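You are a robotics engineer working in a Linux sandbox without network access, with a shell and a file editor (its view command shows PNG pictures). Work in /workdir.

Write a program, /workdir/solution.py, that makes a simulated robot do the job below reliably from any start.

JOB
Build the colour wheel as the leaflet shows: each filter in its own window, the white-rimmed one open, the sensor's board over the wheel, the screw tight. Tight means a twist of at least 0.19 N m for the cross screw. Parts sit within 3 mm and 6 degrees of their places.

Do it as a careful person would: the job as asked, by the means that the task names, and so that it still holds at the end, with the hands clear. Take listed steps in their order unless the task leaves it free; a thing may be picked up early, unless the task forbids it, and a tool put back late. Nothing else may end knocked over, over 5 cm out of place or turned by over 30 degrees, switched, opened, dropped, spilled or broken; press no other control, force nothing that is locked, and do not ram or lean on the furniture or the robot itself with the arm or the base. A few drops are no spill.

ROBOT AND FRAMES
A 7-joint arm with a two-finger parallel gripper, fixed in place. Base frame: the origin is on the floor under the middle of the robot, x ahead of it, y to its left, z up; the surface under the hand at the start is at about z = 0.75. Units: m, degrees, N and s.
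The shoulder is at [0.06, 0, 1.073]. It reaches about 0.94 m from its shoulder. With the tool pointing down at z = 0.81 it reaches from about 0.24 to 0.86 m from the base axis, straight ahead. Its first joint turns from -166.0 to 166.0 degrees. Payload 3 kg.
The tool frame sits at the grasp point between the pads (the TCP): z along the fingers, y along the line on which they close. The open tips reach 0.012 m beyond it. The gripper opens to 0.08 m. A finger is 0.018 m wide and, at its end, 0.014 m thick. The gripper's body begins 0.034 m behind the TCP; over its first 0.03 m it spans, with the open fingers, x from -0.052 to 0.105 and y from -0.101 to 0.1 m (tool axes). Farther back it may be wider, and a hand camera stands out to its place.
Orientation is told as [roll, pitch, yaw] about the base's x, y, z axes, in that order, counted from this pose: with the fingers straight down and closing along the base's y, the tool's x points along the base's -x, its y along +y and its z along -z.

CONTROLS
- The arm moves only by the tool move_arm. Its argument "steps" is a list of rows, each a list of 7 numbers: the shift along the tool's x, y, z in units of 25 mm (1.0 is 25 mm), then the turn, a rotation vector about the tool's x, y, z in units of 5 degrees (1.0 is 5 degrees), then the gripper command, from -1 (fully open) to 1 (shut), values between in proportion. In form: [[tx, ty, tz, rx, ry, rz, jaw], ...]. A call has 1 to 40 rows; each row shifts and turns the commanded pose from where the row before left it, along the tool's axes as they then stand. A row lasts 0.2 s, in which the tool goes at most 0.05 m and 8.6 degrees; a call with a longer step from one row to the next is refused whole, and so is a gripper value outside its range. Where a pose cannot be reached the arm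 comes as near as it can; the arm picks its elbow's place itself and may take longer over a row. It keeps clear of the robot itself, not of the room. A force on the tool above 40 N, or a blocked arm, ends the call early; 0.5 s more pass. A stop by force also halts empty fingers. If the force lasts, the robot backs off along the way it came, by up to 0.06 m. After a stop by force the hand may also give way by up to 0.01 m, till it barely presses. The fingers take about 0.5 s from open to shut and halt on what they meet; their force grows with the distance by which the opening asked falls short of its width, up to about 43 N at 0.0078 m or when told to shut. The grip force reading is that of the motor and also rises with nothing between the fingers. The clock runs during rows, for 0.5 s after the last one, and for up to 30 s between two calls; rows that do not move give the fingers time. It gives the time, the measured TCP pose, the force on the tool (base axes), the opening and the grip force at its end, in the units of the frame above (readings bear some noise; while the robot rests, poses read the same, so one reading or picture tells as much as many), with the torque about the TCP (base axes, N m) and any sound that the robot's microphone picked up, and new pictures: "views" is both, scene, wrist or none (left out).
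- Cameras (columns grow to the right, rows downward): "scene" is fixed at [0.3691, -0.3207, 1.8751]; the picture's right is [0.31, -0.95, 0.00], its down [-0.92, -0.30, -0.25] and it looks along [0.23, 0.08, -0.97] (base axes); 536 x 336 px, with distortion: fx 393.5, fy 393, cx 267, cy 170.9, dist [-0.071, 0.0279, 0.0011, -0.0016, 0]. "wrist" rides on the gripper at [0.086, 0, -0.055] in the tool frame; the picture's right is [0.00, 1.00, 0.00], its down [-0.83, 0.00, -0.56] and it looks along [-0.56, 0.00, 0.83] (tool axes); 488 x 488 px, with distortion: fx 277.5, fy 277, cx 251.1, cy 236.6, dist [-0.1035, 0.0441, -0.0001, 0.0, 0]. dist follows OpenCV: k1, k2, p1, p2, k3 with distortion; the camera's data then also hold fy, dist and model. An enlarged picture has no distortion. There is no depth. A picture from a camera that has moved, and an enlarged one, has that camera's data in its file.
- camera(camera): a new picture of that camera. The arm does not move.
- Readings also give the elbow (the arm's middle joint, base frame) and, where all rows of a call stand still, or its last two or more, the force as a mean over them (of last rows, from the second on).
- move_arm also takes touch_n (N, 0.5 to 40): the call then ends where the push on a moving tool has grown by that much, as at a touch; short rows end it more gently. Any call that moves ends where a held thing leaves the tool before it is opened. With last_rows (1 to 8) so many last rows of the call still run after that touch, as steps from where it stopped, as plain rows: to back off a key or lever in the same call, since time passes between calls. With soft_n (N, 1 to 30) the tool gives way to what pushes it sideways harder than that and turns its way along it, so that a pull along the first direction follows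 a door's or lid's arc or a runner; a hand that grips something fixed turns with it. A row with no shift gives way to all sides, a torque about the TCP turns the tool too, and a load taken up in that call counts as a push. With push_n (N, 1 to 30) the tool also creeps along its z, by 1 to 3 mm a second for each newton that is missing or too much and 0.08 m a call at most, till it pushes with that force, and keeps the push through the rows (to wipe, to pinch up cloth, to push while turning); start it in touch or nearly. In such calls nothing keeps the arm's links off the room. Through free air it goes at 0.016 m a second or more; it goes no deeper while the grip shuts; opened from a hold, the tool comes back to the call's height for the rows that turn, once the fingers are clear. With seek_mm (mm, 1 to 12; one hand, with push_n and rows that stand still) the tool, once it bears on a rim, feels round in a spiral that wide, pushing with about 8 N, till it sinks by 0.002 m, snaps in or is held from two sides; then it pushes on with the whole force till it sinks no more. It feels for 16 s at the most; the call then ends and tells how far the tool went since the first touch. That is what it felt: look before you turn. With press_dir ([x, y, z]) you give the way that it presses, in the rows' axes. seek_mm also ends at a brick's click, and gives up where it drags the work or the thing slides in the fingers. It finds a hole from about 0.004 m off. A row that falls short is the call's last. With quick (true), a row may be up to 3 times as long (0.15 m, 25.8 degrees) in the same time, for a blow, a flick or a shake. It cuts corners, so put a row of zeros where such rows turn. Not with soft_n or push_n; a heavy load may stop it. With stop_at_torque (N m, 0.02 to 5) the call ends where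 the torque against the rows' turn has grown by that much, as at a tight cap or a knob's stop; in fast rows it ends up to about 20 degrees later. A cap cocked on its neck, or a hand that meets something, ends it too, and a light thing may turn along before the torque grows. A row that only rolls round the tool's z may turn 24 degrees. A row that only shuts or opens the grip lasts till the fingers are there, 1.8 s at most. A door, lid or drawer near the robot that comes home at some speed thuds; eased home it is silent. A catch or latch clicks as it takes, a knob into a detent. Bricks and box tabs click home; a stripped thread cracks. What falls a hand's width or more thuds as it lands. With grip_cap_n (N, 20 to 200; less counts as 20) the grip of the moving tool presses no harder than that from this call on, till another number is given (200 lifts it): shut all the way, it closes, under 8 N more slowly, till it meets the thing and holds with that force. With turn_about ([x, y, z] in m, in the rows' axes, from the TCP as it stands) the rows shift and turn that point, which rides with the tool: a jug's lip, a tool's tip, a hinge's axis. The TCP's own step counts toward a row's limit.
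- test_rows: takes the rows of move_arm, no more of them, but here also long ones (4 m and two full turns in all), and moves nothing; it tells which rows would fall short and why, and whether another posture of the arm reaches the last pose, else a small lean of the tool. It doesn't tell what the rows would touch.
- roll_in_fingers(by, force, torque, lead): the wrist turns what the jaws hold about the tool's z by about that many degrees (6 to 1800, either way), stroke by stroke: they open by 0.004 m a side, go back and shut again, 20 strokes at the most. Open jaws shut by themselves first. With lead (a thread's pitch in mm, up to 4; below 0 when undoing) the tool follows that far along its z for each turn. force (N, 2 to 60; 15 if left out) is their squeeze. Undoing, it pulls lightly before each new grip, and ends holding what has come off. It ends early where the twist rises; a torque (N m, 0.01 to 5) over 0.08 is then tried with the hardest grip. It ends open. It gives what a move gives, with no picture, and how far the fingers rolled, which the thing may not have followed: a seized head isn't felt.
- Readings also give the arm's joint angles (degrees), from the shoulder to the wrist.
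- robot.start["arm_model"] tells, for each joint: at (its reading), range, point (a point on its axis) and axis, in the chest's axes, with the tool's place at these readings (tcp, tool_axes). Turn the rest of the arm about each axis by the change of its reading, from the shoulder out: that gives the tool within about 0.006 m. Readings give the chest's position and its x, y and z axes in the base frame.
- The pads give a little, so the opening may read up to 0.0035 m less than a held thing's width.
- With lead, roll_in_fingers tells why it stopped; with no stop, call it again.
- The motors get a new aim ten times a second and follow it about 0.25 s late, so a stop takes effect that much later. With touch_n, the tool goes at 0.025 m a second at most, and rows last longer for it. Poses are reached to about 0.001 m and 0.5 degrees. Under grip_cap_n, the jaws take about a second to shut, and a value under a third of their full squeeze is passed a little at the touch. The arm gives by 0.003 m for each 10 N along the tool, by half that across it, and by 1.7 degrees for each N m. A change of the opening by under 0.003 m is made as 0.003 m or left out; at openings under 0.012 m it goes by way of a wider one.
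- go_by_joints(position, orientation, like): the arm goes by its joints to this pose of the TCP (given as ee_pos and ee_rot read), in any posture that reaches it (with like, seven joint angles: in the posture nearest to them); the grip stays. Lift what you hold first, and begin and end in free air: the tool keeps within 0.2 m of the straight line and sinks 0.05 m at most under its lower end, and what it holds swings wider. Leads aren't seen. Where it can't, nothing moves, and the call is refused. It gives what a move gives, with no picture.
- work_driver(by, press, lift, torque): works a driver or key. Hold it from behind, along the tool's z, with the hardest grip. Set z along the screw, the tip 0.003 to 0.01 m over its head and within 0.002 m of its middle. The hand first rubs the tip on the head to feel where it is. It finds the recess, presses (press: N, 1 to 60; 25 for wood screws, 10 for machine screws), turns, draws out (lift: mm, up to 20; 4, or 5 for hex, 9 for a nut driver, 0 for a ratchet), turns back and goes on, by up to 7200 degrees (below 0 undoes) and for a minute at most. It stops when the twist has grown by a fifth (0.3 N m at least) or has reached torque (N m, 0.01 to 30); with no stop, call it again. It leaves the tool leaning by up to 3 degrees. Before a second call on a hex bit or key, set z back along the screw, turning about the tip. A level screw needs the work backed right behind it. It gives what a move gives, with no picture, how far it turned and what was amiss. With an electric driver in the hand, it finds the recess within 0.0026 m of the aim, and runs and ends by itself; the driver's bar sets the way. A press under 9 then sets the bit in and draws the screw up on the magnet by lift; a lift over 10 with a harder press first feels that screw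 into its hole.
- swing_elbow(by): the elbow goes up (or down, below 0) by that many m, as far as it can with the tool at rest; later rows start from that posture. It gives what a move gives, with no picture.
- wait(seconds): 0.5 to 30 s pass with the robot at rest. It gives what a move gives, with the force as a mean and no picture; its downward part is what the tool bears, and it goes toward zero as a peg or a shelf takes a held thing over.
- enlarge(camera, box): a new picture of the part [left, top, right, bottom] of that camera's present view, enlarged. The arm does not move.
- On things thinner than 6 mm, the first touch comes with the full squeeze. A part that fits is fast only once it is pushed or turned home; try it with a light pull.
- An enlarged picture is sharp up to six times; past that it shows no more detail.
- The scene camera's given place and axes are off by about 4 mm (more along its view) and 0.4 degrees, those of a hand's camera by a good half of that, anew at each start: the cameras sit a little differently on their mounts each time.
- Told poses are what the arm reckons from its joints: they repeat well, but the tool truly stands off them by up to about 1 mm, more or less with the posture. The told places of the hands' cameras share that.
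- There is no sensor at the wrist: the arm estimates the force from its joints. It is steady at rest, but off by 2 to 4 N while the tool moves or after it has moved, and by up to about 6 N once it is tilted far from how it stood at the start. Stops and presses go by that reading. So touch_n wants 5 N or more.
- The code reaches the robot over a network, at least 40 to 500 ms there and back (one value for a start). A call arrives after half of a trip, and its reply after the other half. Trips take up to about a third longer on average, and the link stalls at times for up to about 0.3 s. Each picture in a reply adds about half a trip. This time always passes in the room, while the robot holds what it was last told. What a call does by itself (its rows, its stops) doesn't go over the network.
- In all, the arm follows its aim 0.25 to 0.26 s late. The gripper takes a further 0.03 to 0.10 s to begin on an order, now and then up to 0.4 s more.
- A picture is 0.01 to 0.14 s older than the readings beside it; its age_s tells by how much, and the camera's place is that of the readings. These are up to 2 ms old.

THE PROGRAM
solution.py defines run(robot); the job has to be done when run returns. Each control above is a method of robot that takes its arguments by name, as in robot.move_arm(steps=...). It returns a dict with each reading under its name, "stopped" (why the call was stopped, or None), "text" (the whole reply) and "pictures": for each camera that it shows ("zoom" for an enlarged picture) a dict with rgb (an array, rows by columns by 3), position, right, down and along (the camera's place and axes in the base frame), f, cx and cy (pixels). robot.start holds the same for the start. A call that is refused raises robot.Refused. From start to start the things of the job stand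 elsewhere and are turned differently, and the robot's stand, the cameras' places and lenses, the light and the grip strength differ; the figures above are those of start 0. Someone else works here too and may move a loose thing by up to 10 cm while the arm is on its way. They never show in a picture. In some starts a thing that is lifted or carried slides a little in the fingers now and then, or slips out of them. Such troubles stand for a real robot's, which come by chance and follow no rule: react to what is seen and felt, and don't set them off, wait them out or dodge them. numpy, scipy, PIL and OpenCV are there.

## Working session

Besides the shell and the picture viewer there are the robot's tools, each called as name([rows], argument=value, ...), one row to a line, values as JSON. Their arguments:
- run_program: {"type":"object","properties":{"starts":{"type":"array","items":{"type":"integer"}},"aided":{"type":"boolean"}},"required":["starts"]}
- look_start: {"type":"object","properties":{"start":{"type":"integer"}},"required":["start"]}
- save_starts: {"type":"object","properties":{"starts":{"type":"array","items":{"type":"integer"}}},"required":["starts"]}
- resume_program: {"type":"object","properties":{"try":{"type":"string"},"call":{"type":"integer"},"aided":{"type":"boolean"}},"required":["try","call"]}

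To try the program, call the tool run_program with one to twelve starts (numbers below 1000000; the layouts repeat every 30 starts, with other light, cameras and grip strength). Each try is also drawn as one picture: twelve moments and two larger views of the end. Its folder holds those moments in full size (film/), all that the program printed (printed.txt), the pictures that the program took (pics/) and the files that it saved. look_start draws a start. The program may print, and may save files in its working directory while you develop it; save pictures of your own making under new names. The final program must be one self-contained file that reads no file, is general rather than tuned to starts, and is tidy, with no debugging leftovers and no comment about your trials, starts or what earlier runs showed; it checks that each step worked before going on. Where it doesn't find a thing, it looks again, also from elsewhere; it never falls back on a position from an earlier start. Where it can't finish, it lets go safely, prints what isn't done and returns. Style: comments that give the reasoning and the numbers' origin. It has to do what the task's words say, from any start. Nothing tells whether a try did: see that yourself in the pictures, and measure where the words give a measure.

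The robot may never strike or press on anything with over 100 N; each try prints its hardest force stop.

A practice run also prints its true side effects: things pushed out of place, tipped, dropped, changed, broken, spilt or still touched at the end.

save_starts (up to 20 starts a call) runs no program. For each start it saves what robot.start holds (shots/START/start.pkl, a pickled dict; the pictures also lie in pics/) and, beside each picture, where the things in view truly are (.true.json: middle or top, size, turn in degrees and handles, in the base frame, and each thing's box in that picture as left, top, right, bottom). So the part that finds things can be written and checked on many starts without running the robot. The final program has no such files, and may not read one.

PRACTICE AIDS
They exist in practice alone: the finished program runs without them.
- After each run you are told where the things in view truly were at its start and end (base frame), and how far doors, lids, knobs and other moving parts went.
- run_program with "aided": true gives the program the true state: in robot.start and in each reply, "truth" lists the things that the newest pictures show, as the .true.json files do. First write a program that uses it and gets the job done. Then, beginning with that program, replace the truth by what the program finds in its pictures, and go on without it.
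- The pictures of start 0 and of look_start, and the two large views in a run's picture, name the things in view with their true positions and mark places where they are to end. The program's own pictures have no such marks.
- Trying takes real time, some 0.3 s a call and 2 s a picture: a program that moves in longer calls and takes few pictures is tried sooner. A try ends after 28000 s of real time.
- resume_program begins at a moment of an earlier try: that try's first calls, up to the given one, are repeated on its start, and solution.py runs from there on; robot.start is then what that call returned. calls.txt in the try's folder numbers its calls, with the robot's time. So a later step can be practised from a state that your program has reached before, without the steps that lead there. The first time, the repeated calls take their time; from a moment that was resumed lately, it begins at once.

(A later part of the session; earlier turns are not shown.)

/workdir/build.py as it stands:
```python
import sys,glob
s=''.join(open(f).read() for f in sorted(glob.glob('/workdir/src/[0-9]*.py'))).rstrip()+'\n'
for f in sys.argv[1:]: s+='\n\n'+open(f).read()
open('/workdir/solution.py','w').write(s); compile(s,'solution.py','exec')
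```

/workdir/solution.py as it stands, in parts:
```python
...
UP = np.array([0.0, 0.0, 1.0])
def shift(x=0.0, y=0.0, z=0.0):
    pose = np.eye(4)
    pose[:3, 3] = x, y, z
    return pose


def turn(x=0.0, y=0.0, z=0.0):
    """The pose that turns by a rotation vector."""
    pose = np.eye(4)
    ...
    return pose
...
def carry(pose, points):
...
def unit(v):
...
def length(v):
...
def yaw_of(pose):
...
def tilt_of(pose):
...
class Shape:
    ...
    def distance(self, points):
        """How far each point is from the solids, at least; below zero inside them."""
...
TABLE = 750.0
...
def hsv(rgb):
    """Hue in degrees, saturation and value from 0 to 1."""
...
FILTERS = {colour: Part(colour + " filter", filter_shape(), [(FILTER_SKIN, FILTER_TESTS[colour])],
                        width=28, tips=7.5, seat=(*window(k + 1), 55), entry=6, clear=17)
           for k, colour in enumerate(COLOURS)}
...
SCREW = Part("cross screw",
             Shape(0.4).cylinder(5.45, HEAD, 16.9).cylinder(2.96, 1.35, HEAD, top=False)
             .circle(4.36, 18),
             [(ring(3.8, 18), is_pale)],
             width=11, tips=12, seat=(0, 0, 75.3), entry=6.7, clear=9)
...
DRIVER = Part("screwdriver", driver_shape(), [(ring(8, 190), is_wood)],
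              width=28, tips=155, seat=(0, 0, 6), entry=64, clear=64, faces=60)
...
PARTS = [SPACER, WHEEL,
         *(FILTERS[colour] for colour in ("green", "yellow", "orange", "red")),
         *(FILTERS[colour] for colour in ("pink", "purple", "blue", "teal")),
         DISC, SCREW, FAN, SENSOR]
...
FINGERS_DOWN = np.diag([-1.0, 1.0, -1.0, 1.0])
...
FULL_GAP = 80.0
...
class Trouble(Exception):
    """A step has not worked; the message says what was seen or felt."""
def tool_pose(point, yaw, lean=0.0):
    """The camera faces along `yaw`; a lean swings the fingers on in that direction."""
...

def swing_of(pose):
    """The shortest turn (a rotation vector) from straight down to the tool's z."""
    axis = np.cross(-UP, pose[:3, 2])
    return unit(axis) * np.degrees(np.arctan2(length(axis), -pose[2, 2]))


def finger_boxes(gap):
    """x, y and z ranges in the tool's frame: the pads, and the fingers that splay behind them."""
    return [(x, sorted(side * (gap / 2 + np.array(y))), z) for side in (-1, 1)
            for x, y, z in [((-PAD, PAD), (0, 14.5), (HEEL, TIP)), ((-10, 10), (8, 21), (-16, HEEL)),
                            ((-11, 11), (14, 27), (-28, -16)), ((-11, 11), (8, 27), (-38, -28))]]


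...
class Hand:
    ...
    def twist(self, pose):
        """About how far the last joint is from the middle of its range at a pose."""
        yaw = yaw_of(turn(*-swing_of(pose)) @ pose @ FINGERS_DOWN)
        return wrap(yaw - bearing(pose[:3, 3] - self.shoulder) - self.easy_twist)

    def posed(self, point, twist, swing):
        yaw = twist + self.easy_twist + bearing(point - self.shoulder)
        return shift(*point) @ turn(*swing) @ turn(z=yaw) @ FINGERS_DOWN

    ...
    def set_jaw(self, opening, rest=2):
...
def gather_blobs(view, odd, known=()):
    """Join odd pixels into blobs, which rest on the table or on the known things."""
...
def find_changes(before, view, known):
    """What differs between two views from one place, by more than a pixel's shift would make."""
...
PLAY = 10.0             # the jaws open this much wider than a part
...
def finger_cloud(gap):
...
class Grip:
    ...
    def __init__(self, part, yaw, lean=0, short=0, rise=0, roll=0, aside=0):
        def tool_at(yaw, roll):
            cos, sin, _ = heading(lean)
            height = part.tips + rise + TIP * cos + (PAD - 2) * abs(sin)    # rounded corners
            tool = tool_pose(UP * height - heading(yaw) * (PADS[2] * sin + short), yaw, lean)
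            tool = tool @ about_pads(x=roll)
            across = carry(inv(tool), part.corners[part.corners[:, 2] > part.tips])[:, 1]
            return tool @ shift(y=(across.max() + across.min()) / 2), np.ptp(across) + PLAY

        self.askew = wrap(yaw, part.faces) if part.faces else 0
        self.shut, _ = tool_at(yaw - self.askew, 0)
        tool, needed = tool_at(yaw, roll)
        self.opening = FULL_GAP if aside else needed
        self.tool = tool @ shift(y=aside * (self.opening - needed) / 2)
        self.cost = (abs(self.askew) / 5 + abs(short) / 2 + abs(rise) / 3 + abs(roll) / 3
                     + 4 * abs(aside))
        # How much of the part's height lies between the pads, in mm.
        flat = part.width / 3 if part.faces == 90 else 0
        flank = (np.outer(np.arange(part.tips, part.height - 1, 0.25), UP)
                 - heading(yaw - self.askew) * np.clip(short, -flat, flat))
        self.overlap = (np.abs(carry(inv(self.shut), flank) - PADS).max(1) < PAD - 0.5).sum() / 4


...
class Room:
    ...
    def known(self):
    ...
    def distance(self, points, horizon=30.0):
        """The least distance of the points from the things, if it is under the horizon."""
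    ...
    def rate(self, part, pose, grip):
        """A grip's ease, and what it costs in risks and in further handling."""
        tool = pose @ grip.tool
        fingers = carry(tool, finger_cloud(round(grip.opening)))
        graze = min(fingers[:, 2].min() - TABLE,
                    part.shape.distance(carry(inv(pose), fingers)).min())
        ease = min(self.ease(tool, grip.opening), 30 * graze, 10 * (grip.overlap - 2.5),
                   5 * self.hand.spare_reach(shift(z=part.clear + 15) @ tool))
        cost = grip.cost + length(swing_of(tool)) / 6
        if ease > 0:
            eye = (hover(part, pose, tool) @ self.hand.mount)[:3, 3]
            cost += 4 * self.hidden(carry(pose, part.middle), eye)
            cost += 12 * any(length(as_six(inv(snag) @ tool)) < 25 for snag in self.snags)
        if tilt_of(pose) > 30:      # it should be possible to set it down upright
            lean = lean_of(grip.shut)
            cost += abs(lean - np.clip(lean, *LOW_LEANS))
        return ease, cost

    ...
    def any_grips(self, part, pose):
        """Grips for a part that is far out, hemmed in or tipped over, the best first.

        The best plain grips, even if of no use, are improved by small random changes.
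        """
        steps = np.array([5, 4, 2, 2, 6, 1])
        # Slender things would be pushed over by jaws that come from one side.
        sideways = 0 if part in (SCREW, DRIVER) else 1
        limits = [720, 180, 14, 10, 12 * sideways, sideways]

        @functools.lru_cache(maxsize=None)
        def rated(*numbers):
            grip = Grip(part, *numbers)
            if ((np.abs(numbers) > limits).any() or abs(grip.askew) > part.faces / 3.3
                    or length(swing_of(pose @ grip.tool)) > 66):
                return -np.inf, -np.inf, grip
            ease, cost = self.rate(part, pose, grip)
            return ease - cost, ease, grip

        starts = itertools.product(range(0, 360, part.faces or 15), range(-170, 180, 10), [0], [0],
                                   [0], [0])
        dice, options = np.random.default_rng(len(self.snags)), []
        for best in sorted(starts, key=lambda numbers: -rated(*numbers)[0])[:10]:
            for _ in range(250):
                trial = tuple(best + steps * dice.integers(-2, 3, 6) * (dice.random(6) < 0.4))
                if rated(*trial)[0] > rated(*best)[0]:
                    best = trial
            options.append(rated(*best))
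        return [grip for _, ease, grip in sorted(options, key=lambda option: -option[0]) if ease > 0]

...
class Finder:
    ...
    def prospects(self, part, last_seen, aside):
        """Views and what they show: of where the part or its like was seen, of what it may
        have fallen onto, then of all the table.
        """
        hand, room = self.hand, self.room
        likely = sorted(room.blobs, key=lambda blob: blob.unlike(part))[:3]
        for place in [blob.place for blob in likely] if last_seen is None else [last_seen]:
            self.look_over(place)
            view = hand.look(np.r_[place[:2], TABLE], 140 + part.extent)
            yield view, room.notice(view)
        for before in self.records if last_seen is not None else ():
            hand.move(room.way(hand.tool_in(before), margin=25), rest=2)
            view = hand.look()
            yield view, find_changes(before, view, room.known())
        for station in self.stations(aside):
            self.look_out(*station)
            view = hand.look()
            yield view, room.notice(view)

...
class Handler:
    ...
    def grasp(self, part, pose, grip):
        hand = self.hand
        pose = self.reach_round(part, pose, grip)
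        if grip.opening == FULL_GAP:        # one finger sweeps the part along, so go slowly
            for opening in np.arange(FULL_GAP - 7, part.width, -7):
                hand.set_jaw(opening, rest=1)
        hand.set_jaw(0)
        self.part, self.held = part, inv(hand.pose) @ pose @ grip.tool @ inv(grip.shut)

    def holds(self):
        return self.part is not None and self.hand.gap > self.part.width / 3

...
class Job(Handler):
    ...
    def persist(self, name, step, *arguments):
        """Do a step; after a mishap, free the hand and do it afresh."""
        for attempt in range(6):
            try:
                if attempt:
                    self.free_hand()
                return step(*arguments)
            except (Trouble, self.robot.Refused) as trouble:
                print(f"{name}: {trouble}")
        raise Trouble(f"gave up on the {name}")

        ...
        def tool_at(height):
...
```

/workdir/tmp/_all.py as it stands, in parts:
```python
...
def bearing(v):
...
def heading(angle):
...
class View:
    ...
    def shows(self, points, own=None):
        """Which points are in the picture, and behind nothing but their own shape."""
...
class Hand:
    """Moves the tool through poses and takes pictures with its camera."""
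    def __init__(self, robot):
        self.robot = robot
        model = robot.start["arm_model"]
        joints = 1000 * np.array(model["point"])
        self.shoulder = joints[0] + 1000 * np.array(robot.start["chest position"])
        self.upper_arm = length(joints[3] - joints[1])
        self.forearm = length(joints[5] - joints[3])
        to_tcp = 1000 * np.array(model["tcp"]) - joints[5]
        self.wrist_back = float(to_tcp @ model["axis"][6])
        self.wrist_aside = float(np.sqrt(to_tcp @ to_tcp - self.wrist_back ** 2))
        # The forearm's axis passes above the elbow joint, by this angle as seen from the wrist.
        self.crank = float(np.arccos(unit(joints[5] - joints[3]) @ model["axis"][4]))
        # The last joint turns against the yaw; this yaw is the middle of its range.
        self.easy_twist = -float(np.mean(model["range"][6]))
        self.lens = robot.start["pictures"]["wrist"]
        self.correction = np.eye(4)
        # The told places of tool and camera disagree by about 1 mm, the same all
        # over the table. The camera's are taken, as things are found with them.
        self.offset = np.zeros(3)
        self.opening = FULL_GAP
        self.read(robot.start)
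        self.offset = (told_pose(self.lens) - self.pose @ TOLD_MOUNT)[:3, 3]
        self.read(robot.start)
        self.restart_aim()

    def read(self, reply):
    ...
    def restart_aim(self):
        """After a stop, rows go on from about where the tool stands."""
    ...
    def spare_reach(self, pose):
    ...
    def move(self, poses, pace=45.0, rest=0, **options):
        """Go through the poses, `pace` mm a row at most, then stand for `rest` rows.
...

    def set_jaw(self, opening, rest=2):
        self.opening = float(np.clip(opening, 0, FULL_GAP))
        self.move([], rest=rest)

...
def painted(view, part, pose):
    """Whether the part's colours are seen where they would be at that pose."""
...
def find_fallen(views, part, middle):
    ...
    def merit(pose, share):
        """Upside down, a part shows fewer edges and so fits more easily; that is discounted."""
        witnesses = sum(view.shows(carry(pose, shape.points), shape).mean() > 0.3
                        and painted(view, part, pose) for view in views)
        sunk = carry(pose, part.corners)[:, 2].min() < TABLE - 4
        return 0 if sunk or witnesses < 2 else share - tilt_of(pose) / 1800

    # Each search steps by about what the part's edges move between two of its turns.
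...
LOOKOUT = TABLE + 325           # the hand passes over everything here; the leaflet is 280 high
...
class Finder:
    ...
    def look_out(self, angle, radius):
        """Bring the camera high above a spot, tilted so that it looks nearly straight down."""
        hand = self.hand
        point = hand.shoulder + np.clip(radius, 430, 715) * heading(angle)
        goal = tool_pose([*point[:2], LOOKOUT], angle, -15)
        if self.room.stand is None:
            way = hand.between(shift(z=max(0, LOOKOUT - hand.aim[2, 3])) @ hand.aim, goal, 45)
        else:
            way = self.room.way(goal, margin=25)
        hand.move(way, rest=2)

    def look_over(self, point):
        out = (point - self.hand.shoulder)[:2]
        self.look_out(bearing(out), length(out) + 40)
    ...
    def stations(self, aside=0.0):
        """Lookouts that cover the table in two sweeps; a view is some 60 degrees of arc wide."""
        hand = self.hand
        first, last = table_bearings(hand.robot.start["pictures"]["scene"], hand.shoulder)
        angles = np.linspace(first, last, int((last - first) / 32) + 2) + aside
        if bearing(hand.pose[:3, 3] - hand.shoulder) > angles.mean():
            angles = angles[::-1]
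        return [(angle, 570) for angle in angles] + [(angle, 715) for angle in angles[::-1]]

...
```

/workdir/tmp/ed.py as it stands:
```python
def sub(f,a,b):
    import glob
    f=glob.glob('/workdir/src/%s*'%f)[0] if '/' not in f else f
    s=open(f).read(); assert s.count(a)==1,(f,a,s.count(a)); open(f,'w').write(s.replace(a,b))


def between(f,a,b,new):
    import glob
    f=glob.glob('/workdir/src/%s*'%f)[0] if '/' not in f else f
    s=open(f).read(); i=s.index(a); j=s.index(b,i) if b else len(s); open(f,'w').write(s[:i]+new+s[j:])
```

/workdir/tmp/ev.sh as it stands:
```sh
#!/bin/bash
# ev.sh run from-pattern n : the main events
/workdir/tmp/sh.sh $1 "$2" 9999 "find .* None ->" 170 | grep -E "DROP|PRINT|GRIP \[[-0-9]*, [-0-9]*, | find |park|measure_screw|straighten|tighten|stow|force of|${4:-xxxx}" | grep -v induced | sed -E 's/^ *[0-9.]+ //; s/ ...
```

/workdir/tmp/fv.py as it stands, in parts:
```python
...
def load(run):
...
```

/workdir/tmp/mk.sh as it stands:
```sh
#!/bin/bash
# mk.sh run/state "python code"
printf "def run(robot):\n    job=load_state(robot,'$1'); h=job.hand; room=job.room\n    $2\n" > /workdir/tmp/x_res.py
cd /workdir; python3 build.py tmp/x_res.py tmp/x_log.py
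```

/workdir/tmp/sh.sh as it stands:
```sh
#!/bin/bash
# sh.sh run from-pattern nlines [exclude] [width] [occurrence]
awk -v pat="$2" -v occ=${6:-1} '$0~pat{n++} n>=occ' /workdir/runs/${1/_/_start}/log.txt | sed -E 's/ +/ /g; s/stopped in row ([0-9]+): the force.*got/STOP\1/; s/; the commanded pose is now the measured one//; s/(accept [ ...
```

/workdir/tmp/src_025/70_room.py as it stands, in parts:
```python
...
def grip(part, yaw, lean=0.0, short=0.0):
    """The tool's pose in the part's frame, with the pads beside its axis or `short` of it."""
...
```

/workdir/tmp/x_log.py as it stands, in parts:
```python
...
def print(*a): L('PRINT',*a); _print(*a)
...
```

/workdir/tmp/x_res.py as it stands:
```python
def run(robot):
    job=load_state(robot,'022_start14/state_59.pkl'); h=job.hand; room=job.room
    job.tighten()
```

View /workdir/tmp/a.png

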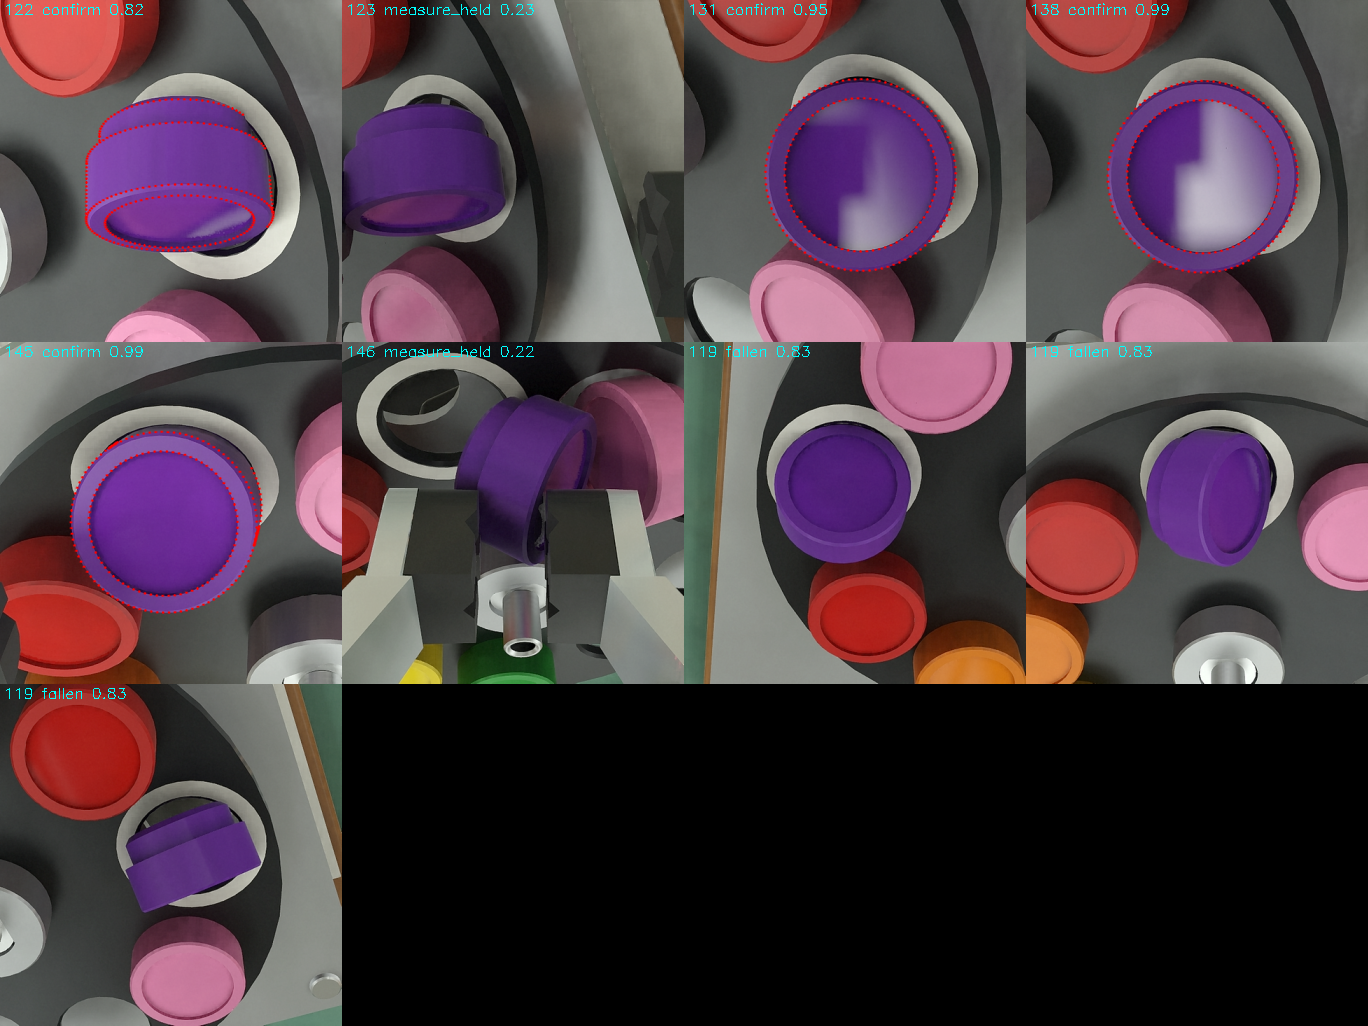

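```bash
cd /workdir && tmp/sh.sh 031_0 "c122 find" 200 "test|accept|steer|>>>|pin_down|touch_n': 12" 130 | head -24; cd tmp; K=0.6 python3 fv.py 031_0 $(grep -E "fit#" ../runs/031_start0/log.txt | awk '{c=substr($2,2)+0} c>122&&c<139{print substr($3,5)"o"}' | head -4)
```

```text
 249.1 c122 find wheel disc (617.1 -133.9 851.5) -> [612.98 -94.46 781.71 -18.47 -25.37 -105.22]
 249.1 c123 choose_grip ,,, -> GRIP [180, 18] twist 37.67 spare 264.27 clear 15.02
 281.3 c124 move 6 (612.4 -85.4 841.1) (-8.0 7.9 73.1) F (1.4 -0.3 1.4) gap 37.4 J -25 23 16 128 -35 27 -53
 281.3 c125 fit#45 confirm WHEEL.shape 0.91 [613.09 -93.96 781.56 -18.48 -25.37 -105.25]
 286.9 c128 move 2 (612.0 -84.8 798.7) (-8.0 7.9 73.1) F (1.5 -0.5 0.4) gap 27.5 J -24 29 14 126 -42 23 -48
 288.2 c129 move 4 (611.8 -84.7 811.0) (-8.0 7.9 73.1) F (0.5 -0.7 0.4) gap 27.5 J -25 27 15 127 -40 24 -49
 288.2 c130 fit#46 measure_held WHEEL.shape 0.90 [612.50 -94.16 793.61 -18.55 -25.35 -105.36]
 288.2 c130 measure_held -> None [-5.34 0.02 -18.41 28.04 -0.13 177.79] gap 27.50
 288.2 c131 best_turn -> [0.00 0.00 0.00 0.00 0.00 0.00]
 292.2 c132 move 12 (626.1 -200.3 863.3) (0.2 -17.7 89.9) F (1.2 0.0 0.5) gap 27.5 J -58 35 37 110 -6 48 -110
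 292.2 c133 fit#47 measure_held WHEEL.shape 0.90 [626.27 -201.17 844.04 -0.48 -0.05 -90.02]
 292.2 c133 measure_held -> None [-5.45 -0.02 -18.37 28.11 -0.09 177.77] gap 27.50
 292.2 c135 fit#48 measure_below STAND 0.90 [626.15 -200.99 750.61 -0.54 0.64 -90.20]
 302.7 c142 move 11 {'touch_n': 8} (626.2 -200.5 839.3) (0.9 -18.0 89.6) F (-0.1 1.7 1.9) gap 27.5 STOP5 J -56 38 35 110 -7 47 -11
 302.7 c142 lower -> 13.09
 304.3 c143 move 5 (626.8 -200.1 863.0) (0.9 -18.0 89.7) F (1.0 1.7 -0.3) gap 27.5 J -57 35 37 110 -5 49 -110
 304.3 c144 fit#49 measure_held WHEEL.shape 0.89 [627.11 -200.90 843.51 -0.69 0.70 -90.05]
 304.3 c144 measure_held -> None [-5.41 0.01 -18.36 28.06 -0.08 177.77] gap 27.50
 304.3 c146 fit#50 measure_below STAND 0.91 [626.23 -201.14 750.44 -0.49 0.68 -90.17]
 310.1 c149 move 11 {'touch_n': 8} (626.4 -200.7 842.3) (0.9 -18.0 89.6) F (0.4 1.1 2.8) gap 27.2 STOP4 J -56 37 35 110 -6 47 -110
 310.1 c149 lower -> 16.29
 311.7 c150 move 5 (627.1 -200.4 862.7) (0.9 -18.0 89.7) F (-0.5 0.6 -0.9) gap 27.2 J -57 35 36 110 -5 49 -110
 311.7 c151 fit#51 measure_held WHEEL.shape 0.89 [627.14 -201.12 840.56 -0.72 0.70 -90.00]
 311.7 c151 measure_held -> None [-6.25 -0.06 -20.87 -28.10 0.12 -177.78] gap 27.20
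```

View /workdir/tmp/a.png

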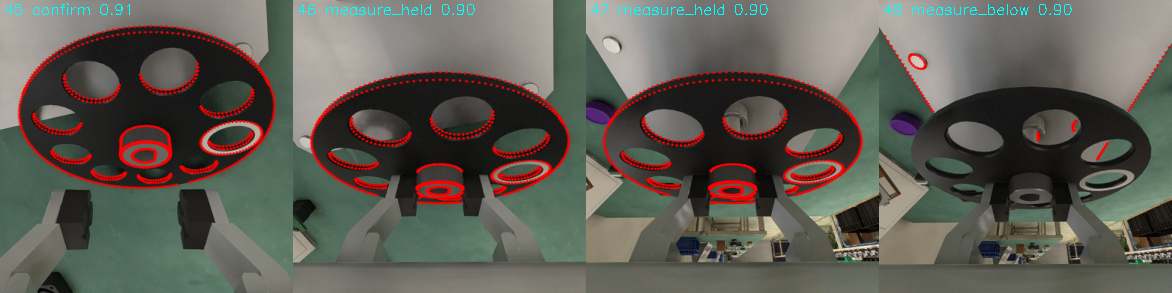

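```bash
cd /workdir/tmp && python3 - <<'E'
from ed import *
between('50','def swing_of','def finger_boxes','''def swing_of(pose):
    """The shortest turn from straight down to the tool's z: a rotation vector in its axes."""
    axis = np.cross(-UP, pose[:3, 2]) @ pose[:3, :3]
    return unit(axis) * np.degrees(np.arctan2(length(axis), -pose[2, 2]))


''')
sub('50','yaw = yaw_of(turn(*-swing_of(pose)) @ pose @ FINGERS_DOWN)','yaw = yaw_of(pose @ turn(*-swing_of(pose)) @ FINGERS_DOWN)')
sub('50','return shift(*point) @ turn(*swing) @ turn(z=yaw) @ FINGERS_DOWN','return tool_pose(point, yaw) @ turn(*swing)')
sub('70','''        self.shut, _ = tool_at(yaw - self.askew, 0)
        tool, needed = tool_at(yaw, roll)
        self.opening = FULL_GAP if aside else needed
        self.tool = tool @ shift(y=aside * (self.opening - needed) / 2)
''','''        self.shut, self.width = tool_at(yaw - self.askew, 0)
        tool, width = tool_at(yaw, roll)
        self.opening = FULL_GAP if aside else width + PLAY
        self.tool = tool @ shift(y=aside * (self.opening - width - PLAY) / 2)
''')
sub('70','np.ptp(across) + PLAY','np.ptp(across)')
sub('70','''        if ease > 0:
            eye =''','''        if ease > 0:        # the fingers also need room to come straight down, and to shut
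            swept = [fingers + height * UP for height in (10, 20, 30)]
            swept += [carry(tool, finger_cloud(gap))
                      for gap in range(part.width, round(grip.opening), 12)]
            ease = min(ease, 10 * self.distance(np.vstack(swept)))
            eye =''')
sub('70','''        # Slender things would be pushed over by jaws that come from one side.
        sideways = 0 if part in (SCREW, DRIVER) else 1
''','''        # Only a squat thing that stands on the table can be drawn along by the jaws.
        sideways = part not in (SCREW, DRIVER) and tilt_of(pose) < 15 and pose[2, 3] < TABLE + 5
''')
sub('80','''        hand.set_jaw(0)
        self.part, self.held = part, inv''','''        hand.set_jaw(0)
        if abs(hand.gap - grip.width) > 5:
            hand.set_jaw(grip.opening)
            raise Trouble("the jaws have not closed on it as they should")
        self.part, self.held = part, inv''')
sub('80','''            yield view, find_changes(before, view, room.known())
''','''            yield view, find_changes(before, view, room.known())
            if part in FILTERS.values():
                its_colour = part.paint[0][1](*hsv(view.rgb))
                yield view, gather_blobs(view, view.open & its_colour, room.known())
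''')
E
cat > x_w.py <<'E'
WANT=lambda part: part not in PARTS[:9]
E
cd ..; python3 build.py tmp/x_drop.py tmp/x_w.py tmp/x_log.py; sed -i 's/for attempt in range(6)/for attempt in range(4)/' solution.py
```

```text
(no output)
```

run_program(starts=[3,22])

```text
start 3: the program ran to its end; ended at 695 s after 418 calls; force stops 0; side effects: none; picture: runs/032_start3/film.png
truly, at the start (base frame, m): shaft spacer middle [0.781, 0.267, 0.756], turned -105.0 degrees; wheel disc middle [0.545, 0.506, 0.757], turned 72.0 degrees; red filter middle [0.496, 0.241, 0.758], turned -89.0 degrees; orange filter middle [0.479, 0.086, 0.758], turned -148.0 degrees; yellow filter middle [0.605, 0.018, 0.758], turned 90.0 degrees; green filter middle [0.815, 0.164, 0.758], turned -171.0 degrees; teal filter middle [0.668, 0.077, 0.758], turned -67.0 degrees; blue filter middle [0.683, -0.1, 0.758], turned -115.0 degrees; purple filter middle [0.53, 0.009, 0.758], turned 105.0 degrees; pink filter middle [0.609, 0.09, 0.758], turned 8.0 degrees; retaining disc middle [0.831, 0.385, 0.756], turned -129.0 degrees; home sensor middle [0.762, 0.486, 0.764], turned 165.0 degrees; cooling fan middle [0.497, 0.688, 0.757], turned 138.0 degrees; cross screw middle [0.681, -0.026, 0.759], turned 143.0 degrees; cross screwdriver middle [0.792, -0.078, 0.851], turned -91.0 degrees; tool block middle [0.792, -0.08, 0.785], turned -91.0 degrees
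truly, at the end (base frame, m): wheel disc middle [0.675, 0.3, 0.814], turned -92.0 degrees; red filter middle [0.635, 0.27, 0.813], turned 9.0 degrees; orange filter middle [0.664, 0.252, 0.813], turned -60.0 degrees; yellow filter middle [0.698, 0.256, 0.813], turned 107.0 degrees; green filter middle [0.721, 0.281, 0.813], turned 105.0 degrees; teal filter middle [0.722, 0.316, 0.813], turned -47.0 degrees; blue filter middle [0.701, 0.343, 0.813], turned -27.0 degrees; purple filter middle [0.668, 0.35, 0.813], turned 123.0 degrees; pink filter middle [0.638, 0.334, 0.813], turned 36.0 degrees; retaining disc middle [0.831, 0.385, 0.756], turned -129.0 degrees; home sensor middle [0.762, 0.486, 0.764], turned 165.0 degrees; cooling fan middle [0.497, 0.688, 0.757], turned 138.0 degrees; cross screw middle [0.681, -0.026, 0.759], turned 143.0 degrees; leaflet middle [1.008, 0.368, 0.883], turned -92.0 degrees; screw holder middle [0.745, 0.09, 0.758], turned -90.0 degrees; cross screwdriver middle [0.792, -0.078, 0.851], turned -91.0 degrees
teal filter: (induced drop)
retaining disc: the hand cannot get at it
retaining disc: the hand cannot get at it
retaining disc: the hand cannot get at it
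retaining disc: the hand cannot get at it
Stopped: gave up on the retaining disc
Not done: the retaining disc is not on its seat; the cross screw is not on its seat; the cooling fan is not on its seat; the home sensor is not on its seat; the screw is not tight; the wheel is not turned straight.

start 22: the program ran to its end; ended at 2786 s after 1049 calls; force stops 0; side effects: none; picture: runs/032_start22/film.png
truly, at the start (base frame, m): shaft spacer middle [0.75, -0.263, 0.756], turned -117.0 degrees; wheel disc middle [0.598, -0.036, 0.757], turned 85.0 degrees; red filter middle [0.483, -0.315, 0.758], turned -17.0 degrees; orange filter middle [0.553, -0.589, 0.758], turned 47.0 degrees; yellow filter middle [0.471, -0.483, 0.758], turned 83.0 degrees; green filter middle [0.492, -0.192, 0.758], turned 130.0 degrees; teal filter middle [0.525, -0.416, 0.758], turned 127.0 degrees; blue filter middle [0.529, -0.48, 0.758], turned 52.0 degrees; purple filter middle [0.797, -0.477, 0.758], turned -40.0 degrees; pink filter middle [0.605, -0.516, 0.758], turned 134.0 degrees; retaining disc middle [0.78, -0.119, 0.756], turned -8.0 degrees; home sensor middle [0.761, 0.09, 0.764], turned -13.0 degrees; cooling fan middle [0.632, 0.092, 0.757], turned 33.0 degrees; cross screw middle [0.81, -0.307, 0.759], turned 159.0 degrees
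truly, at the end (base frame, m): wheel disc middle [0.625, -0.25, 0.814], turned -92.0 degrees; red filter middle [0.584, -0.281, 0.814], turned -21.0 degrees; orange filter middle [0.614, -0.299, 0.813], turned 74.0 degrees; yellow filter middle [0.648, -0.294, 0.813], turned -29.0 degrees; green filter middle [0.671, -0.269, 0.813], turned 138.0 degrees; teal filter middle [0.672, -0.235, 0.813], turned -59.0 degrees; blue filter middle [0.651, -0.208, 0.813], turned -3.0 degrees; purple filter middle [0.618, -0.201, 0.813], turned -14.0 degrees; pink filter middle [0.588, -0.216, 0.813], turned 152.0 degrees; retaining disc middle [0.625, -0.25, 0.827], turned -13.0 degrees; home sensor middle [0.761, 0.09, 0.764], turned -13.0 degrees; cooling fan middle [0.651, -0.149, 0.774], turned -1.0 degrees; cross screw middle [0.625, -0.25, 0.828], turned -68.0 degrees; screw holder middle [0.693, -0.46, 0.758], turned -89.0 degrees; cross screwdriver middle [0.746, -0.606, 0.851], turned -85.0 degrees; leaflet middle [0.999, -0.3, 0.883], turned -96.0 degrees
teal filter: (induced drop)
retaining disc: (induced drop)
cross screw: (induced drop)
screwdriver: (induced drop)
cooling fan: (induced drop)
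cooling fan: it is nowhere to be seen
cooling fan: it is nowhere to be seen
cooling fan: it is nowhere to be seen
Stopped: gave up on the cooling fan
Not done: the cooling fan is not on its seat; the home sensor is not on its seat; the wheel is not turned straight.
```

```bash
cd /workdir; tmp/sh.sh 032_3 "install retaining" 14 "move|>>>|recognise " 200; tmp/ev.sh 032_22 DROP 32 "work"; cd tmp; K=0.7 python3 fv.py 032_22 $(grep -E "fallen FAN" ../runs/032_start22/log.txt | head -1| awk '{print substr($3,5)}'); grep -E "fallen FAN|pin_down cool" ../runs/032_start22/log.txt | head -12 | cut -c1-120
```

```text
 608.8 c357 find retaining disc None -> [831.47 387.83 750.00 0.00 0.00 -0.00]
 608.8 c357 accept retaining disc  -> False off [-86.09 156.79 -72.90 -0.15 0.04 89.90]
 608.8 c357 choose_grip -> None
 608.8 c358 test 'row 1, 2, 3, 4 (row 1: the arm is stretched; short by 0.022 m and 11.0 degrees; another posture of would fall short: row 1, 2, 3, 4 (row 1: the arm is stretched; short by 0.022 m and
 608.8 c359 test 'row 1, 2, 3, 4 (row 1: the arm is stretched; short by 0.022 m and 11.0 degrees; another posture of would fall short: row 1, 2, 3, 4 (row 1: the arm is stretched; short by 0.022 m and
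 608.8 c360 test 'row 1, 2, 3, 4 (row 1: the arm is stretched; short by 0.022 m and 11.0 degrees; another posture of would fall short: row 1, 2, 3, 4 (row 1: the arm is stretched; short by 0.022 m and
 608.8 c361 test 'row 1, 2, 3, 4, 5 (row 1: the arm is stretched; short by 0.024 m and 11.0 degrees; another posture would fall short: row 1, 2, 3, 4, 5 (row 1: the arm is stretched; short by 0.024 m 
 608.8 c362 test 'row 1, 2, 3, 4, 5 (row 1: the arm is stretched; short by 0.024 m and 11.0 degrees; another posture would fall short: row 1, 2, 3, 4, 5 (row 1: the arm is stretched; short by 0.024 m 
 608.8 c363 test 'row 1, 2, 3, 4 (row 1: the arm is stretched; short by 0.024 m and 12.0 degrees; another posture of would fall short: row 1, 2, 3, 4 (row 1: the arm is stretched; short by 0.024 m and
 608.8 c364 test 'row 1, 2, 3, 4 (row 1: the arm is stretched; short by 0.024 m and 12.0 degrees; another posture of would fall short: row 1, 2, 3, 4 (row 1: the arm is stretched; short by 0.024 m and
 608.8 c365 test 'row 1, 2, 3 (row 1: the arm is stretched; short by 0.023 m and 11.0 degrees; another posture of the would fall short: row 1, 2, 3 (row 1: the arm is stretched; short by 0.023 m and 1
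 608.8 c366 test 'row 1, 2, 3, 4, 5, 6, 7 (row 1: the arm is stretched; short by 0.031 m and 13.0 degrees; another po would fall short: row 1, 2, 3, 4, 5, 6, 7 (row 1: the arm is stretched; short by 0
 608.8 c366 choose_grip ,,, -> None
 608.8 c366 PRINT retaining disc: the hand cannot get at it
c313 !!! DROP teal [594.2 -332.1 835.6 -0.1 0.2 -46.4] frac 7/15
c327 find teal (609.0 -360.4 881.8) -> [596.1 -333.4 794.9 0.1 -0.0 -0.0]
c371 !!! DROP retaining disc [625.0 -249.4 853.1 0.2 0.0 -20.0] frac 12/13
c385 find retaining disc (611.4 -242.6 897.8) -> [626.0 -249.9 822.0 -0.0 0.2 -0.0]
c403 !!! DROP cross screw [760.0 -291.2 792.5 -1.5 -0.4 2.3] frac 4/13
c415 find cross screw (759.1 -299.6 838.6) -> [760.0 -291.4 750.1 0.6 -0.2 -0.0]
c449 measure_screw -> 2.6
c453 >>> tighten
c460 GRIP [240, 44, 0, 0, 0, 0] twist -30.6 spare 9.8 clear 26.0
c474 >>> stow_driver 
c476 !!! DROP screwdriver [708.7 -496.0 800.2 -0.3 0.0 119.6] frac 7/10
c480 >>> tighten
c500 find screwdriver (682.2 -499.9 943.9) -> [702.7 -504.0 750.1 21.3 -81.3 -0.4]
c501 GRIP [0, -54, -2, 0, 0, 0] twist 17.9 spare 104.6 clear 7.0
c515 >>> stow_driver 
c613 work 0 {'by': 3600, 'press': 10, 'lift': 4, 'torque': 0.3} (628.1 -247.9 1006.6) (-0.8 -1.4 -140.3) F (1.1 0.4 -1.9) gap 27.1 turned: 131.0 J 1 18 -27 106 9 5
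c622 work 0 {'by': 3600, 'press': 10, 'lift': 4, 'torque': 0.3} (623.6 -248.8 1004.5) (-0.1 -0.5 -107.1) F (-0.3 0.7 -0.4) gap 27.1 turned: 709.0 J -1 17 -25 108 8
c631 work 0 {'by': 3600, 'press': 10, 'lift': 4, 'torque': 0.3} (624.3 -249.5 998.6) (0.0 -0.5 -106.1) F (0.6 1.0 -0.6) gap 29.7 turned: 313.0 | stopped: the twist
c640 work 0 {'by': 3600, 'press': 10, 'lift': 4, 'torque': 0.3} (627.1 -248.8 998.3) (-1.0 -0.6 -26.2) F (1.3 0.4 -0.3) gap 29.7 turned: 0.0 | stopped: the twist h
c641 tighten -> None
c641 >>> stow_driver 
c669 >>> stow_driver 
c684 measure_screw -> 6.2
c699 !!! DROP cooling fan [659.4 -179.3 844.5 -0.2 0.4 10.9] frac 15/25
c817 PRINT cooling fan: it is nowhere to be seen
c932 PRINT cooling fan: it is nowhere to be seen
c1041 PRINT cooling fan: it is nowhere to be seen
c1041 PRINT Stopped: gave up on the cooling fan
c1049 PRINT Not done: the cooling fan is not on its seat; the home sensor is not on its seat; the wheel is not turned straight.
1405.1 c711   fit#170 fallen FAN.shape 0.28 [648.22 -160.10 756.42 3.76 10.31 -0.54]
1405.1 c711   fit#171 fallen FAN.shape 0.83 [651.39 -156.98 773.79 -89.55 9.22 8.08]
1405.1 c711   fit#172 fallen FAN.shape 0.83 [651.39 -156.98 773.79 -89.55 9.21 8.08]
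1405.1 c711   fit#173 fallen FAN.shape 0.50 [649.05 -161.80 759.21 158.67 1.81 -15.22]
1405.1 c711   fit#174 fallen FAN.shape 0.51 [648.98 -161.81 759.22 158.74 1.97 -14.94]
1405.1 c711 pin_down cooling fan (657.3 -148.5 750.0) -> None
1459.2 c723   fit#175 fallen FAN.shape 0.27 [647.47 -160.76 756.35 1.33 11.30 -1.75]
1459.2 c723   fit#176 fallen FAN.shape 0.74 [651.71 -157.07 774.12 -89.72 8.98 7.87]
1459.2 c723   fit#177 fallen FAN.shape 0.74 [651.69 -157.07 774.12 -89.73 8.91 7.82]
1459.2 c723   fit#178 fallen FAN.shape 0.40 [650.44 -161.25 770.96 -3.41 -167.62 -1.84]
1459.2 c723   fit#179 fallen FAN.shape 0.39 [650.44 -161.24 771.01 -3.35 -167.63 -2.02]
1459.2 c723 pin_down cooling fan (663.3 -144.1 750.0) -> None
```

View /workdir/tmp/a.png

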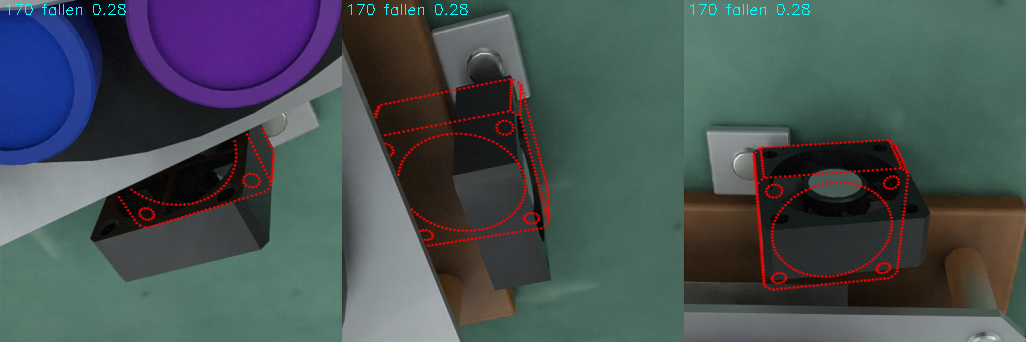

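```bash
cd /workdir && tmp/sh.sh 032_3 "install retaining" 4 "recognise " 260; grep -m1 "c358 " runs/032_start3/log.txt | cut -c1-20,130-400; tmp/sh.sh 027_3 "install retaining" 9 "recognise |fit|accept" 200
```

```text
 606.8 c354 >>> install retaining disc
 608.8 c355 move 5 (699.1 319.6 1074.4) (-0.1 15.1 26.4) F (-1.6 -0.1 -2.7) gap 80.0 J 22 58 17 26 -14 112 3
 608.8 c357 find retaining disc None -> [831.47 387.83 750.00 0.00 0.00 -0.00]
 608.8 c357 accept retaining disc  -> False off [-86.09 156.79 -72.90 -0.15 0.04 89.90]
 608.8 c358     testall short: row 1, 2, 3, 4 (row 1: the arm is stretched; short by 0.022 m and 11.0 degrees; another posture of the arm reaches the last pose)
 438.7 c264 >>> install retaining disc
 443.4 c265 move 16 (698.6 319.5 1074.2) (-0.1 14.8 26.7) F (-0.4 0.0 -0.9) gap 37.6 J 21 54 16 35 -12 108 3
 443.4 c267 find retaining disc None -> [832.52 388.33 745.86 0.00 0.00 -0.00]
 443.4 c267 choose_grip -> None
 443.4 c268 test None every row is in reach
 443.4 c268 choose_grip ,,, -> GRIP [195, -26, 0, 2, 0, 0] twist 123.29 spare 6.12 clear 2.25
 458.9 c269 move 38 (830.8 386.8 779.9) (0.0 26.1 -164.9) F (-1.0 -1.6 0.6) gap 33.6 J 14 81 29 43 -48 38 -149
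 460.9 c271 move 3 {'touch_n': 12} (828.3 384.9 783.5) (0.0 26.1 -164.9) F (-2.4 0.3 -0.5) gap 33.6 J 13 79 29 46 -48 37 -148
 460.9 c271 steer 2.00 -> None miss [-0.46 0.41 -0.47 0.04 0.10 -0.09]
```

```bash
cd /workdir/tmp && python3 - <<'E'
from ed import *
sub('60','''        witnesses = sum(view.shows(carry(pose, shape.points), shape).mean() > 0.3
                        and painted(view, part, pose) for view in views)
        sunk = carry(pose, part.corners)[:, 2].min() < TABLE - 4
        return 0 if sunk or witnesses < 2 else share - tilt_of(pose) / 1800
''','''        showing = [view for view in views
                   if view.shows(carry(pose, shape.points), shape).mean() > 0.3]
        if len(showing) < 2 or carry(pose, part.corners)[:, 2].min() < TABLE - 4:
            return 0
        if 2 * sum(painted(view, part, pose) for view in showing) < len(showing):
            share -= 1 if part in FILTERS.values() else 0.2     # filters differ by colour alone
        return share - tilt_of(pose) / 1800
''')
sub('50','''        # The last joint turns against''','''        bend = np.arccos(unit(joints[3] - joints[1]) @ unit(joints[5] - joints[3]))
        self.straight_elbow = model["at"][3] - float(np.degrees(bend))
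        # The last joint turns against''')
sub('50','''    def set_jaw(''','''    def bend_elbow(self):
        """At full stretch the elbow can pass its dead point, and rows do not bring it back."""
        joints = list(self.reply["joint angles"])
        if joints[3] < self.straight_elbow + 3:
            joints[3] = self.straight_elbow + 25
            point = self.pose[:3, 3] - self.offset
            point += 20 * heading(bearing(self.shoulder - point))
            self.read(self.robot.go_by_joints(position=(point / 1000).tolist(),
                                              orientation=self.reply["ee_rot"], like=joints))
            self.restart_aim()

    def set_jaw(''')
sub('80','''        point = hand.shoulder + np.clip(radius, 430, 715) * heading(angle)''','''        point = hand.shoulder + np.clip(radius, 430, 700) * heading(angle)''')
sub('80','''        hand.move(way, rest=2)

''','''        hand.move(way, rest=2)
        hand.bend_elbow()

''')
sub('80','(angle, 715) for','(angle, 700) for')
E
python3 - <<'E'
import sys; sys.path.insert(0,'/workdir/tmp')
from dev import *
class R: start=pickle.load(open('/workdir/shots/3/start.pkl','rb'))
h=Hand(R); print(h.straight_elbow,R.start['arm_model']['range'][3],h.shoulder)
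for r in (715,700): print(h.spare_reach(tool_pose([h.shoulder[0]+r,0,LOOKOUT],0,-15)))
for z in (830,900,1000,1030): print(z,h.spare_reach(tool_pose([h.shoulder[0]+760,0,z],0,0)))
E
./mk.sh 032_start3/state_354.pkl "h.straight_elbow=26.8; h.move(room.way(tool_pose([699,319.6,1075],26.4,-15)),rest=2); h.bend_elbow(); job.install(DISC)"
```

```text
26.745877656185343 [6.0, 174.0] [  60.    -0.1 1073.1]
-0.155671034829993
14.079422196899031
830 46.374985638662224
900 46.49572955853091
1000 34.14845968004613
1030 27.66240442177684
```

resume_program(try="032_start3", call=354)

```text
start 3: the program ran to its end; ended at 704 s after 48 calls; force stops 0; side effects: none; picture: runs/033_start3/film.png
truly, at the start (base frame, m): shaft spacer middle [0.781, 0.267, 0.756], turned -105.0 degrees; wheel disc middle [0.545, 0.506, 0.757], turned 72.0 degrees; red filter middle [0.496, 0.241, 0.758], turned -89.0 degrees; orange filter middle [0.479, 0.086, 0.758], turned -148.0 degrees; yellow filter middle [0.605, 0.018, 0.758], turned 90.0 degrees; green filter middle [0.815, 0.164, 0.758], turned -171.0 degrees; teal filter middle [0.668, 0.077, 0.758], turned -67.0 degrees; blue filter middle [0.683, -0.1, 0.758], turned -115.0 degrees; purple filter middle [0.53, 0.009, 0.758], turned 105.0 degrees; pink filter middle [0.609, 0.09, 0.758], turned 8.0 degrees; retaining disc middle [0.831, 0.385, 0.756], turned -129.0 degrees; home sensor middle [0.762, 0.486, 0.764], turned 165.0 degrees; cooling fan middle [0.497, 0.688, 0.757], turned 138.0 degrees; cross screw middle [0.681, -0.026, 0.759], turned 143.0 degrees; cross screwdriver middle [0.792, -0.078, 0.851], turned -91.0 degrees; tool block middle [0.792, -0.08, 0.785], turned -91.0 degrees
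truly, at the end (base frame, m): wheel disc middle [0.675, 0.3, 0.814], turned -92.0 degrees; red filter middle [0.635, 0.27, 0.813], turned 9.0 degrees; orange filter middle [0.664, 0.252, 0.813], turned -60.0 degrees; yellow filter middle [0.698, 0.256, 0.813], turned 107.0 degrees; green filter middle [0.721, 0.281, 0.813], turned 105.0 degrees; teal filter middle [0.722, 0.316, 0.813], turned -47.0 degrees; blue filter middle [0.701, 0.343, 0.813], turned -27.0 degrees; purple filter middle [0.668, 0.35, 0.813], turned 123.0 degrees; pink filter middle [0.638, 0.334, 0.813], turned 36.0 degrees; retaining disc middle [0.675, 0.3, 0.827], turned -155.0 degrees; home sensor middle [0.762, 0.486, 0.764], turned 165.0 degrees; cooling fan middle [0.497, 0.688, 0.757], turned 138.0 degrees; screw holder middle [0.745, 0.09, 0.758], turned -90.0 degrees; leaflet middle [1.008, 0.368, 0.883], turned -92.0 degrees; cross screwdriver middle [0.792, -0.078, 0.851], turned -91.0 degrees; tool block middle [0.792, -0.08, 0.785], turned -91.0 degrees
```

```bash
cd /workdir; ls runs | tail -2; tmp/sh.sh 033_3 "c355" 12 "recognise |fit|accept" 200
```

```text
032_start3
033_start3
 608.8 c355 move 5 (699.2 318.7 1074.6) (-0.3 15.0 26.1) F (-0.9 0.8 -1.2) gap 80.0 J 21 56 18 30 -14 110 4
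 608.8 c355 >>> install retaining disc
 610.5 c356 move 5 (686.2 313.1 1074.4) (0.2 15.0 26.7) F (-1.3 0.9 -0.5) gap 80.0 J 16 46 20 49 -13 102 5
 610.5 c358 find retaining disc None -> [831.48 388.01 750.00 0.00 0.00 0.00]
 610.5 c358 choose_grip -> None
 610.5 c359 test None every row is in reach
 610.5 c359 choose_grip ,,, -> GRIP [205, -24, 0, 0, 0, 0] twist 133.29 spare 5.00 clear 3.03
 626.1 c360 move 38 (829.3 387.2 783.4) (0.3 24.0 -155.1) F (0.1 0.7 -0.7) gap 33.8 J 14 80 29 43 -40 39 -164
 627.9 c362 move 3 {'touch_n': 12} (829.8 385.0 783.3) (-0.1 24.0 -154.8) F (0.5 0.5 -0.1) gap 33.8 J 13 80 29 44 -40 39 -165
 627.9 c362 steer 2.00 -> None miss [0.57 0.22 0.57 0.18 -0.00 -0.18]
 629.8 c363 move 6 {'touch_n': 12} (828.7 384.7 766.8) (-0.1 24.0 -154.8) F (1.1 -0.1 -2.1) gap 33.8 J 14 83 29 41 -39 38 -166
 629.8 c363 steer 0.60 -> None miss [-0.32 0.03 -0.17 0.18 -0.00 -0.18]
```

```bash
cd /workdir/tmp; ./mk.sh 032_start3/state_354.pkl "h.straight_elbow=26.8; h.move(room.way(tool_pose([712,326,1075],26.4,-15)),rest=2); h.bend_elbow(); job.finder.look_out(0,500)"
```

```text
(no output)
```

resume_program(try="032_start3", call=354)

```text
start 3: the program ran to its end; ended at 615 s after 3 calls; force stops 0; side effects: none; picture: runs/034_start3/film.png
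truly, at the start (base frame, m): shaft spacer middle [0.781, 0.267, 0.756], turned -105.0 degrees; wheel disc middle [0.545, 0.506, 0.757], turned 72.0 degrees; red filter middle [0.496, 0.241, 0.758], turned -89.0 degrees; orange filter middle [0.479, 0.086, 0.758], turned -148.0 degrees; yellow filter middle [0.605, 0.018, 0.758], turned 90.0 degrees; green filter middle [0.815, 0.164, 0.758], turned -171.0 degrees; teal filter middle [0.668, 0.077, 0.758], turned -67.0 degrees; blue filter middle [0.683, -0.1, 0.758], turned -115.0 degrees; purple filter middle [0.53, 0.009, 0.758], turned 105.0 degrees; pink filter middle [0.609, 0.09, 0.758], turned 8.0 degrees; retaining disc middle [0.831, 0.385, 0.756], turned -129.0 degrees; home sensor middle [0.762, 0.486, 0.764], turned 165.0 degrees; cooling fan middle [0.497, 0.688, 0.757], turned 138.0 degrees; cross screw middle [0.681, -0.026, 0.759], turned 143.0 degrees; cross screwdriver middle [0.792, -0.078, 0.851], turned -91.0 degrees; tool block middle [0.792, -0.08, 0.785], turned -91.0 degrees
truly, at the end (base frame, m): wheel disc middle [0.675, 0.3, 0.814], turned -92.0 degrees; red filter middle [0.635, 0.27, 0.813], turned 9.0 degrees; orange filter middle [0.664, 0.252, 0.813], turned -60.0 degrees; yellow filter middle [0.698, 0.256, 0.813], turned 107.0 degrees; green filter middle [0.721, 0.281, 0.813], turned 105.0 degrees; teal filter middle [0.722, 0.316, 0.813], turned -47.0 degrees; blue filter middle [0.701, 0.343, 0.813], turned -27.0 degrees; purple filter middle [0.668, 0.35, 0.813], turned 123.0 degrees; pink filter middle [0.638, 0.334, 0.813], turned 36.0 degrees; retaining disc middle [0.831, 0.385, 0.756], turned -129.0 degrees; home sensor middle [0.762, 0.486, 0.764], turned 165.0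 degrees; cooling fan middle [0.497, 0.688, 0.757], turned 138.0 degrees; cross screw middle [0.681, -0.026, 0.759], turned 143.0 degrees; cross screwdriver middle [0.792, -0.078, 0.851], turned -91.0 degrees; screw holder middle [0.745, 0.09, 0.758], turned -90.0 degrees; tool block middle [0.792, -0.08, 0.785], turned -91.0 degrees
```

```bash
cd /workdir; tmp/sh.sh 034_3 "c355" 12 "recognise |fit|accept" 330
```

```text
 608.1 c355 move 5 (701.6 313.9 1074.6) (0.2 15.1 26.2) F (-0.4 1.1 0.6) gap 80.0 out of reach, approached as far as the arm can: row 2 (row 2: the arm is stretched; short by 0.015 m and 0.0 degrees) J 21 57 17 28 -14 111 3
 609.8 c356 go_b 0 {'position': [0.683635947806371, 0.305108365977557, 1.0746], 'orientation': [0.2, 15.1, 26.2], 'like': [21.0, 57.3, 17.2, 51.8, -13.5, 111.1, 3.0]} (684.0 305.3 1074.7) (0.1 15.1 26.1) F (0.7 2.6 -2.0) gap 80.0 J 12 45 27 53 -17 101 7
 614.7 c357 move 21 (559.8 -0.8 1074.1) (-0.1 14.8 -0.1) F (-1.1 0.3 -0.6) gap 80.0 J -17 1 17 115 -0 79 0
 614.7 c357 END cpu 0.42
```

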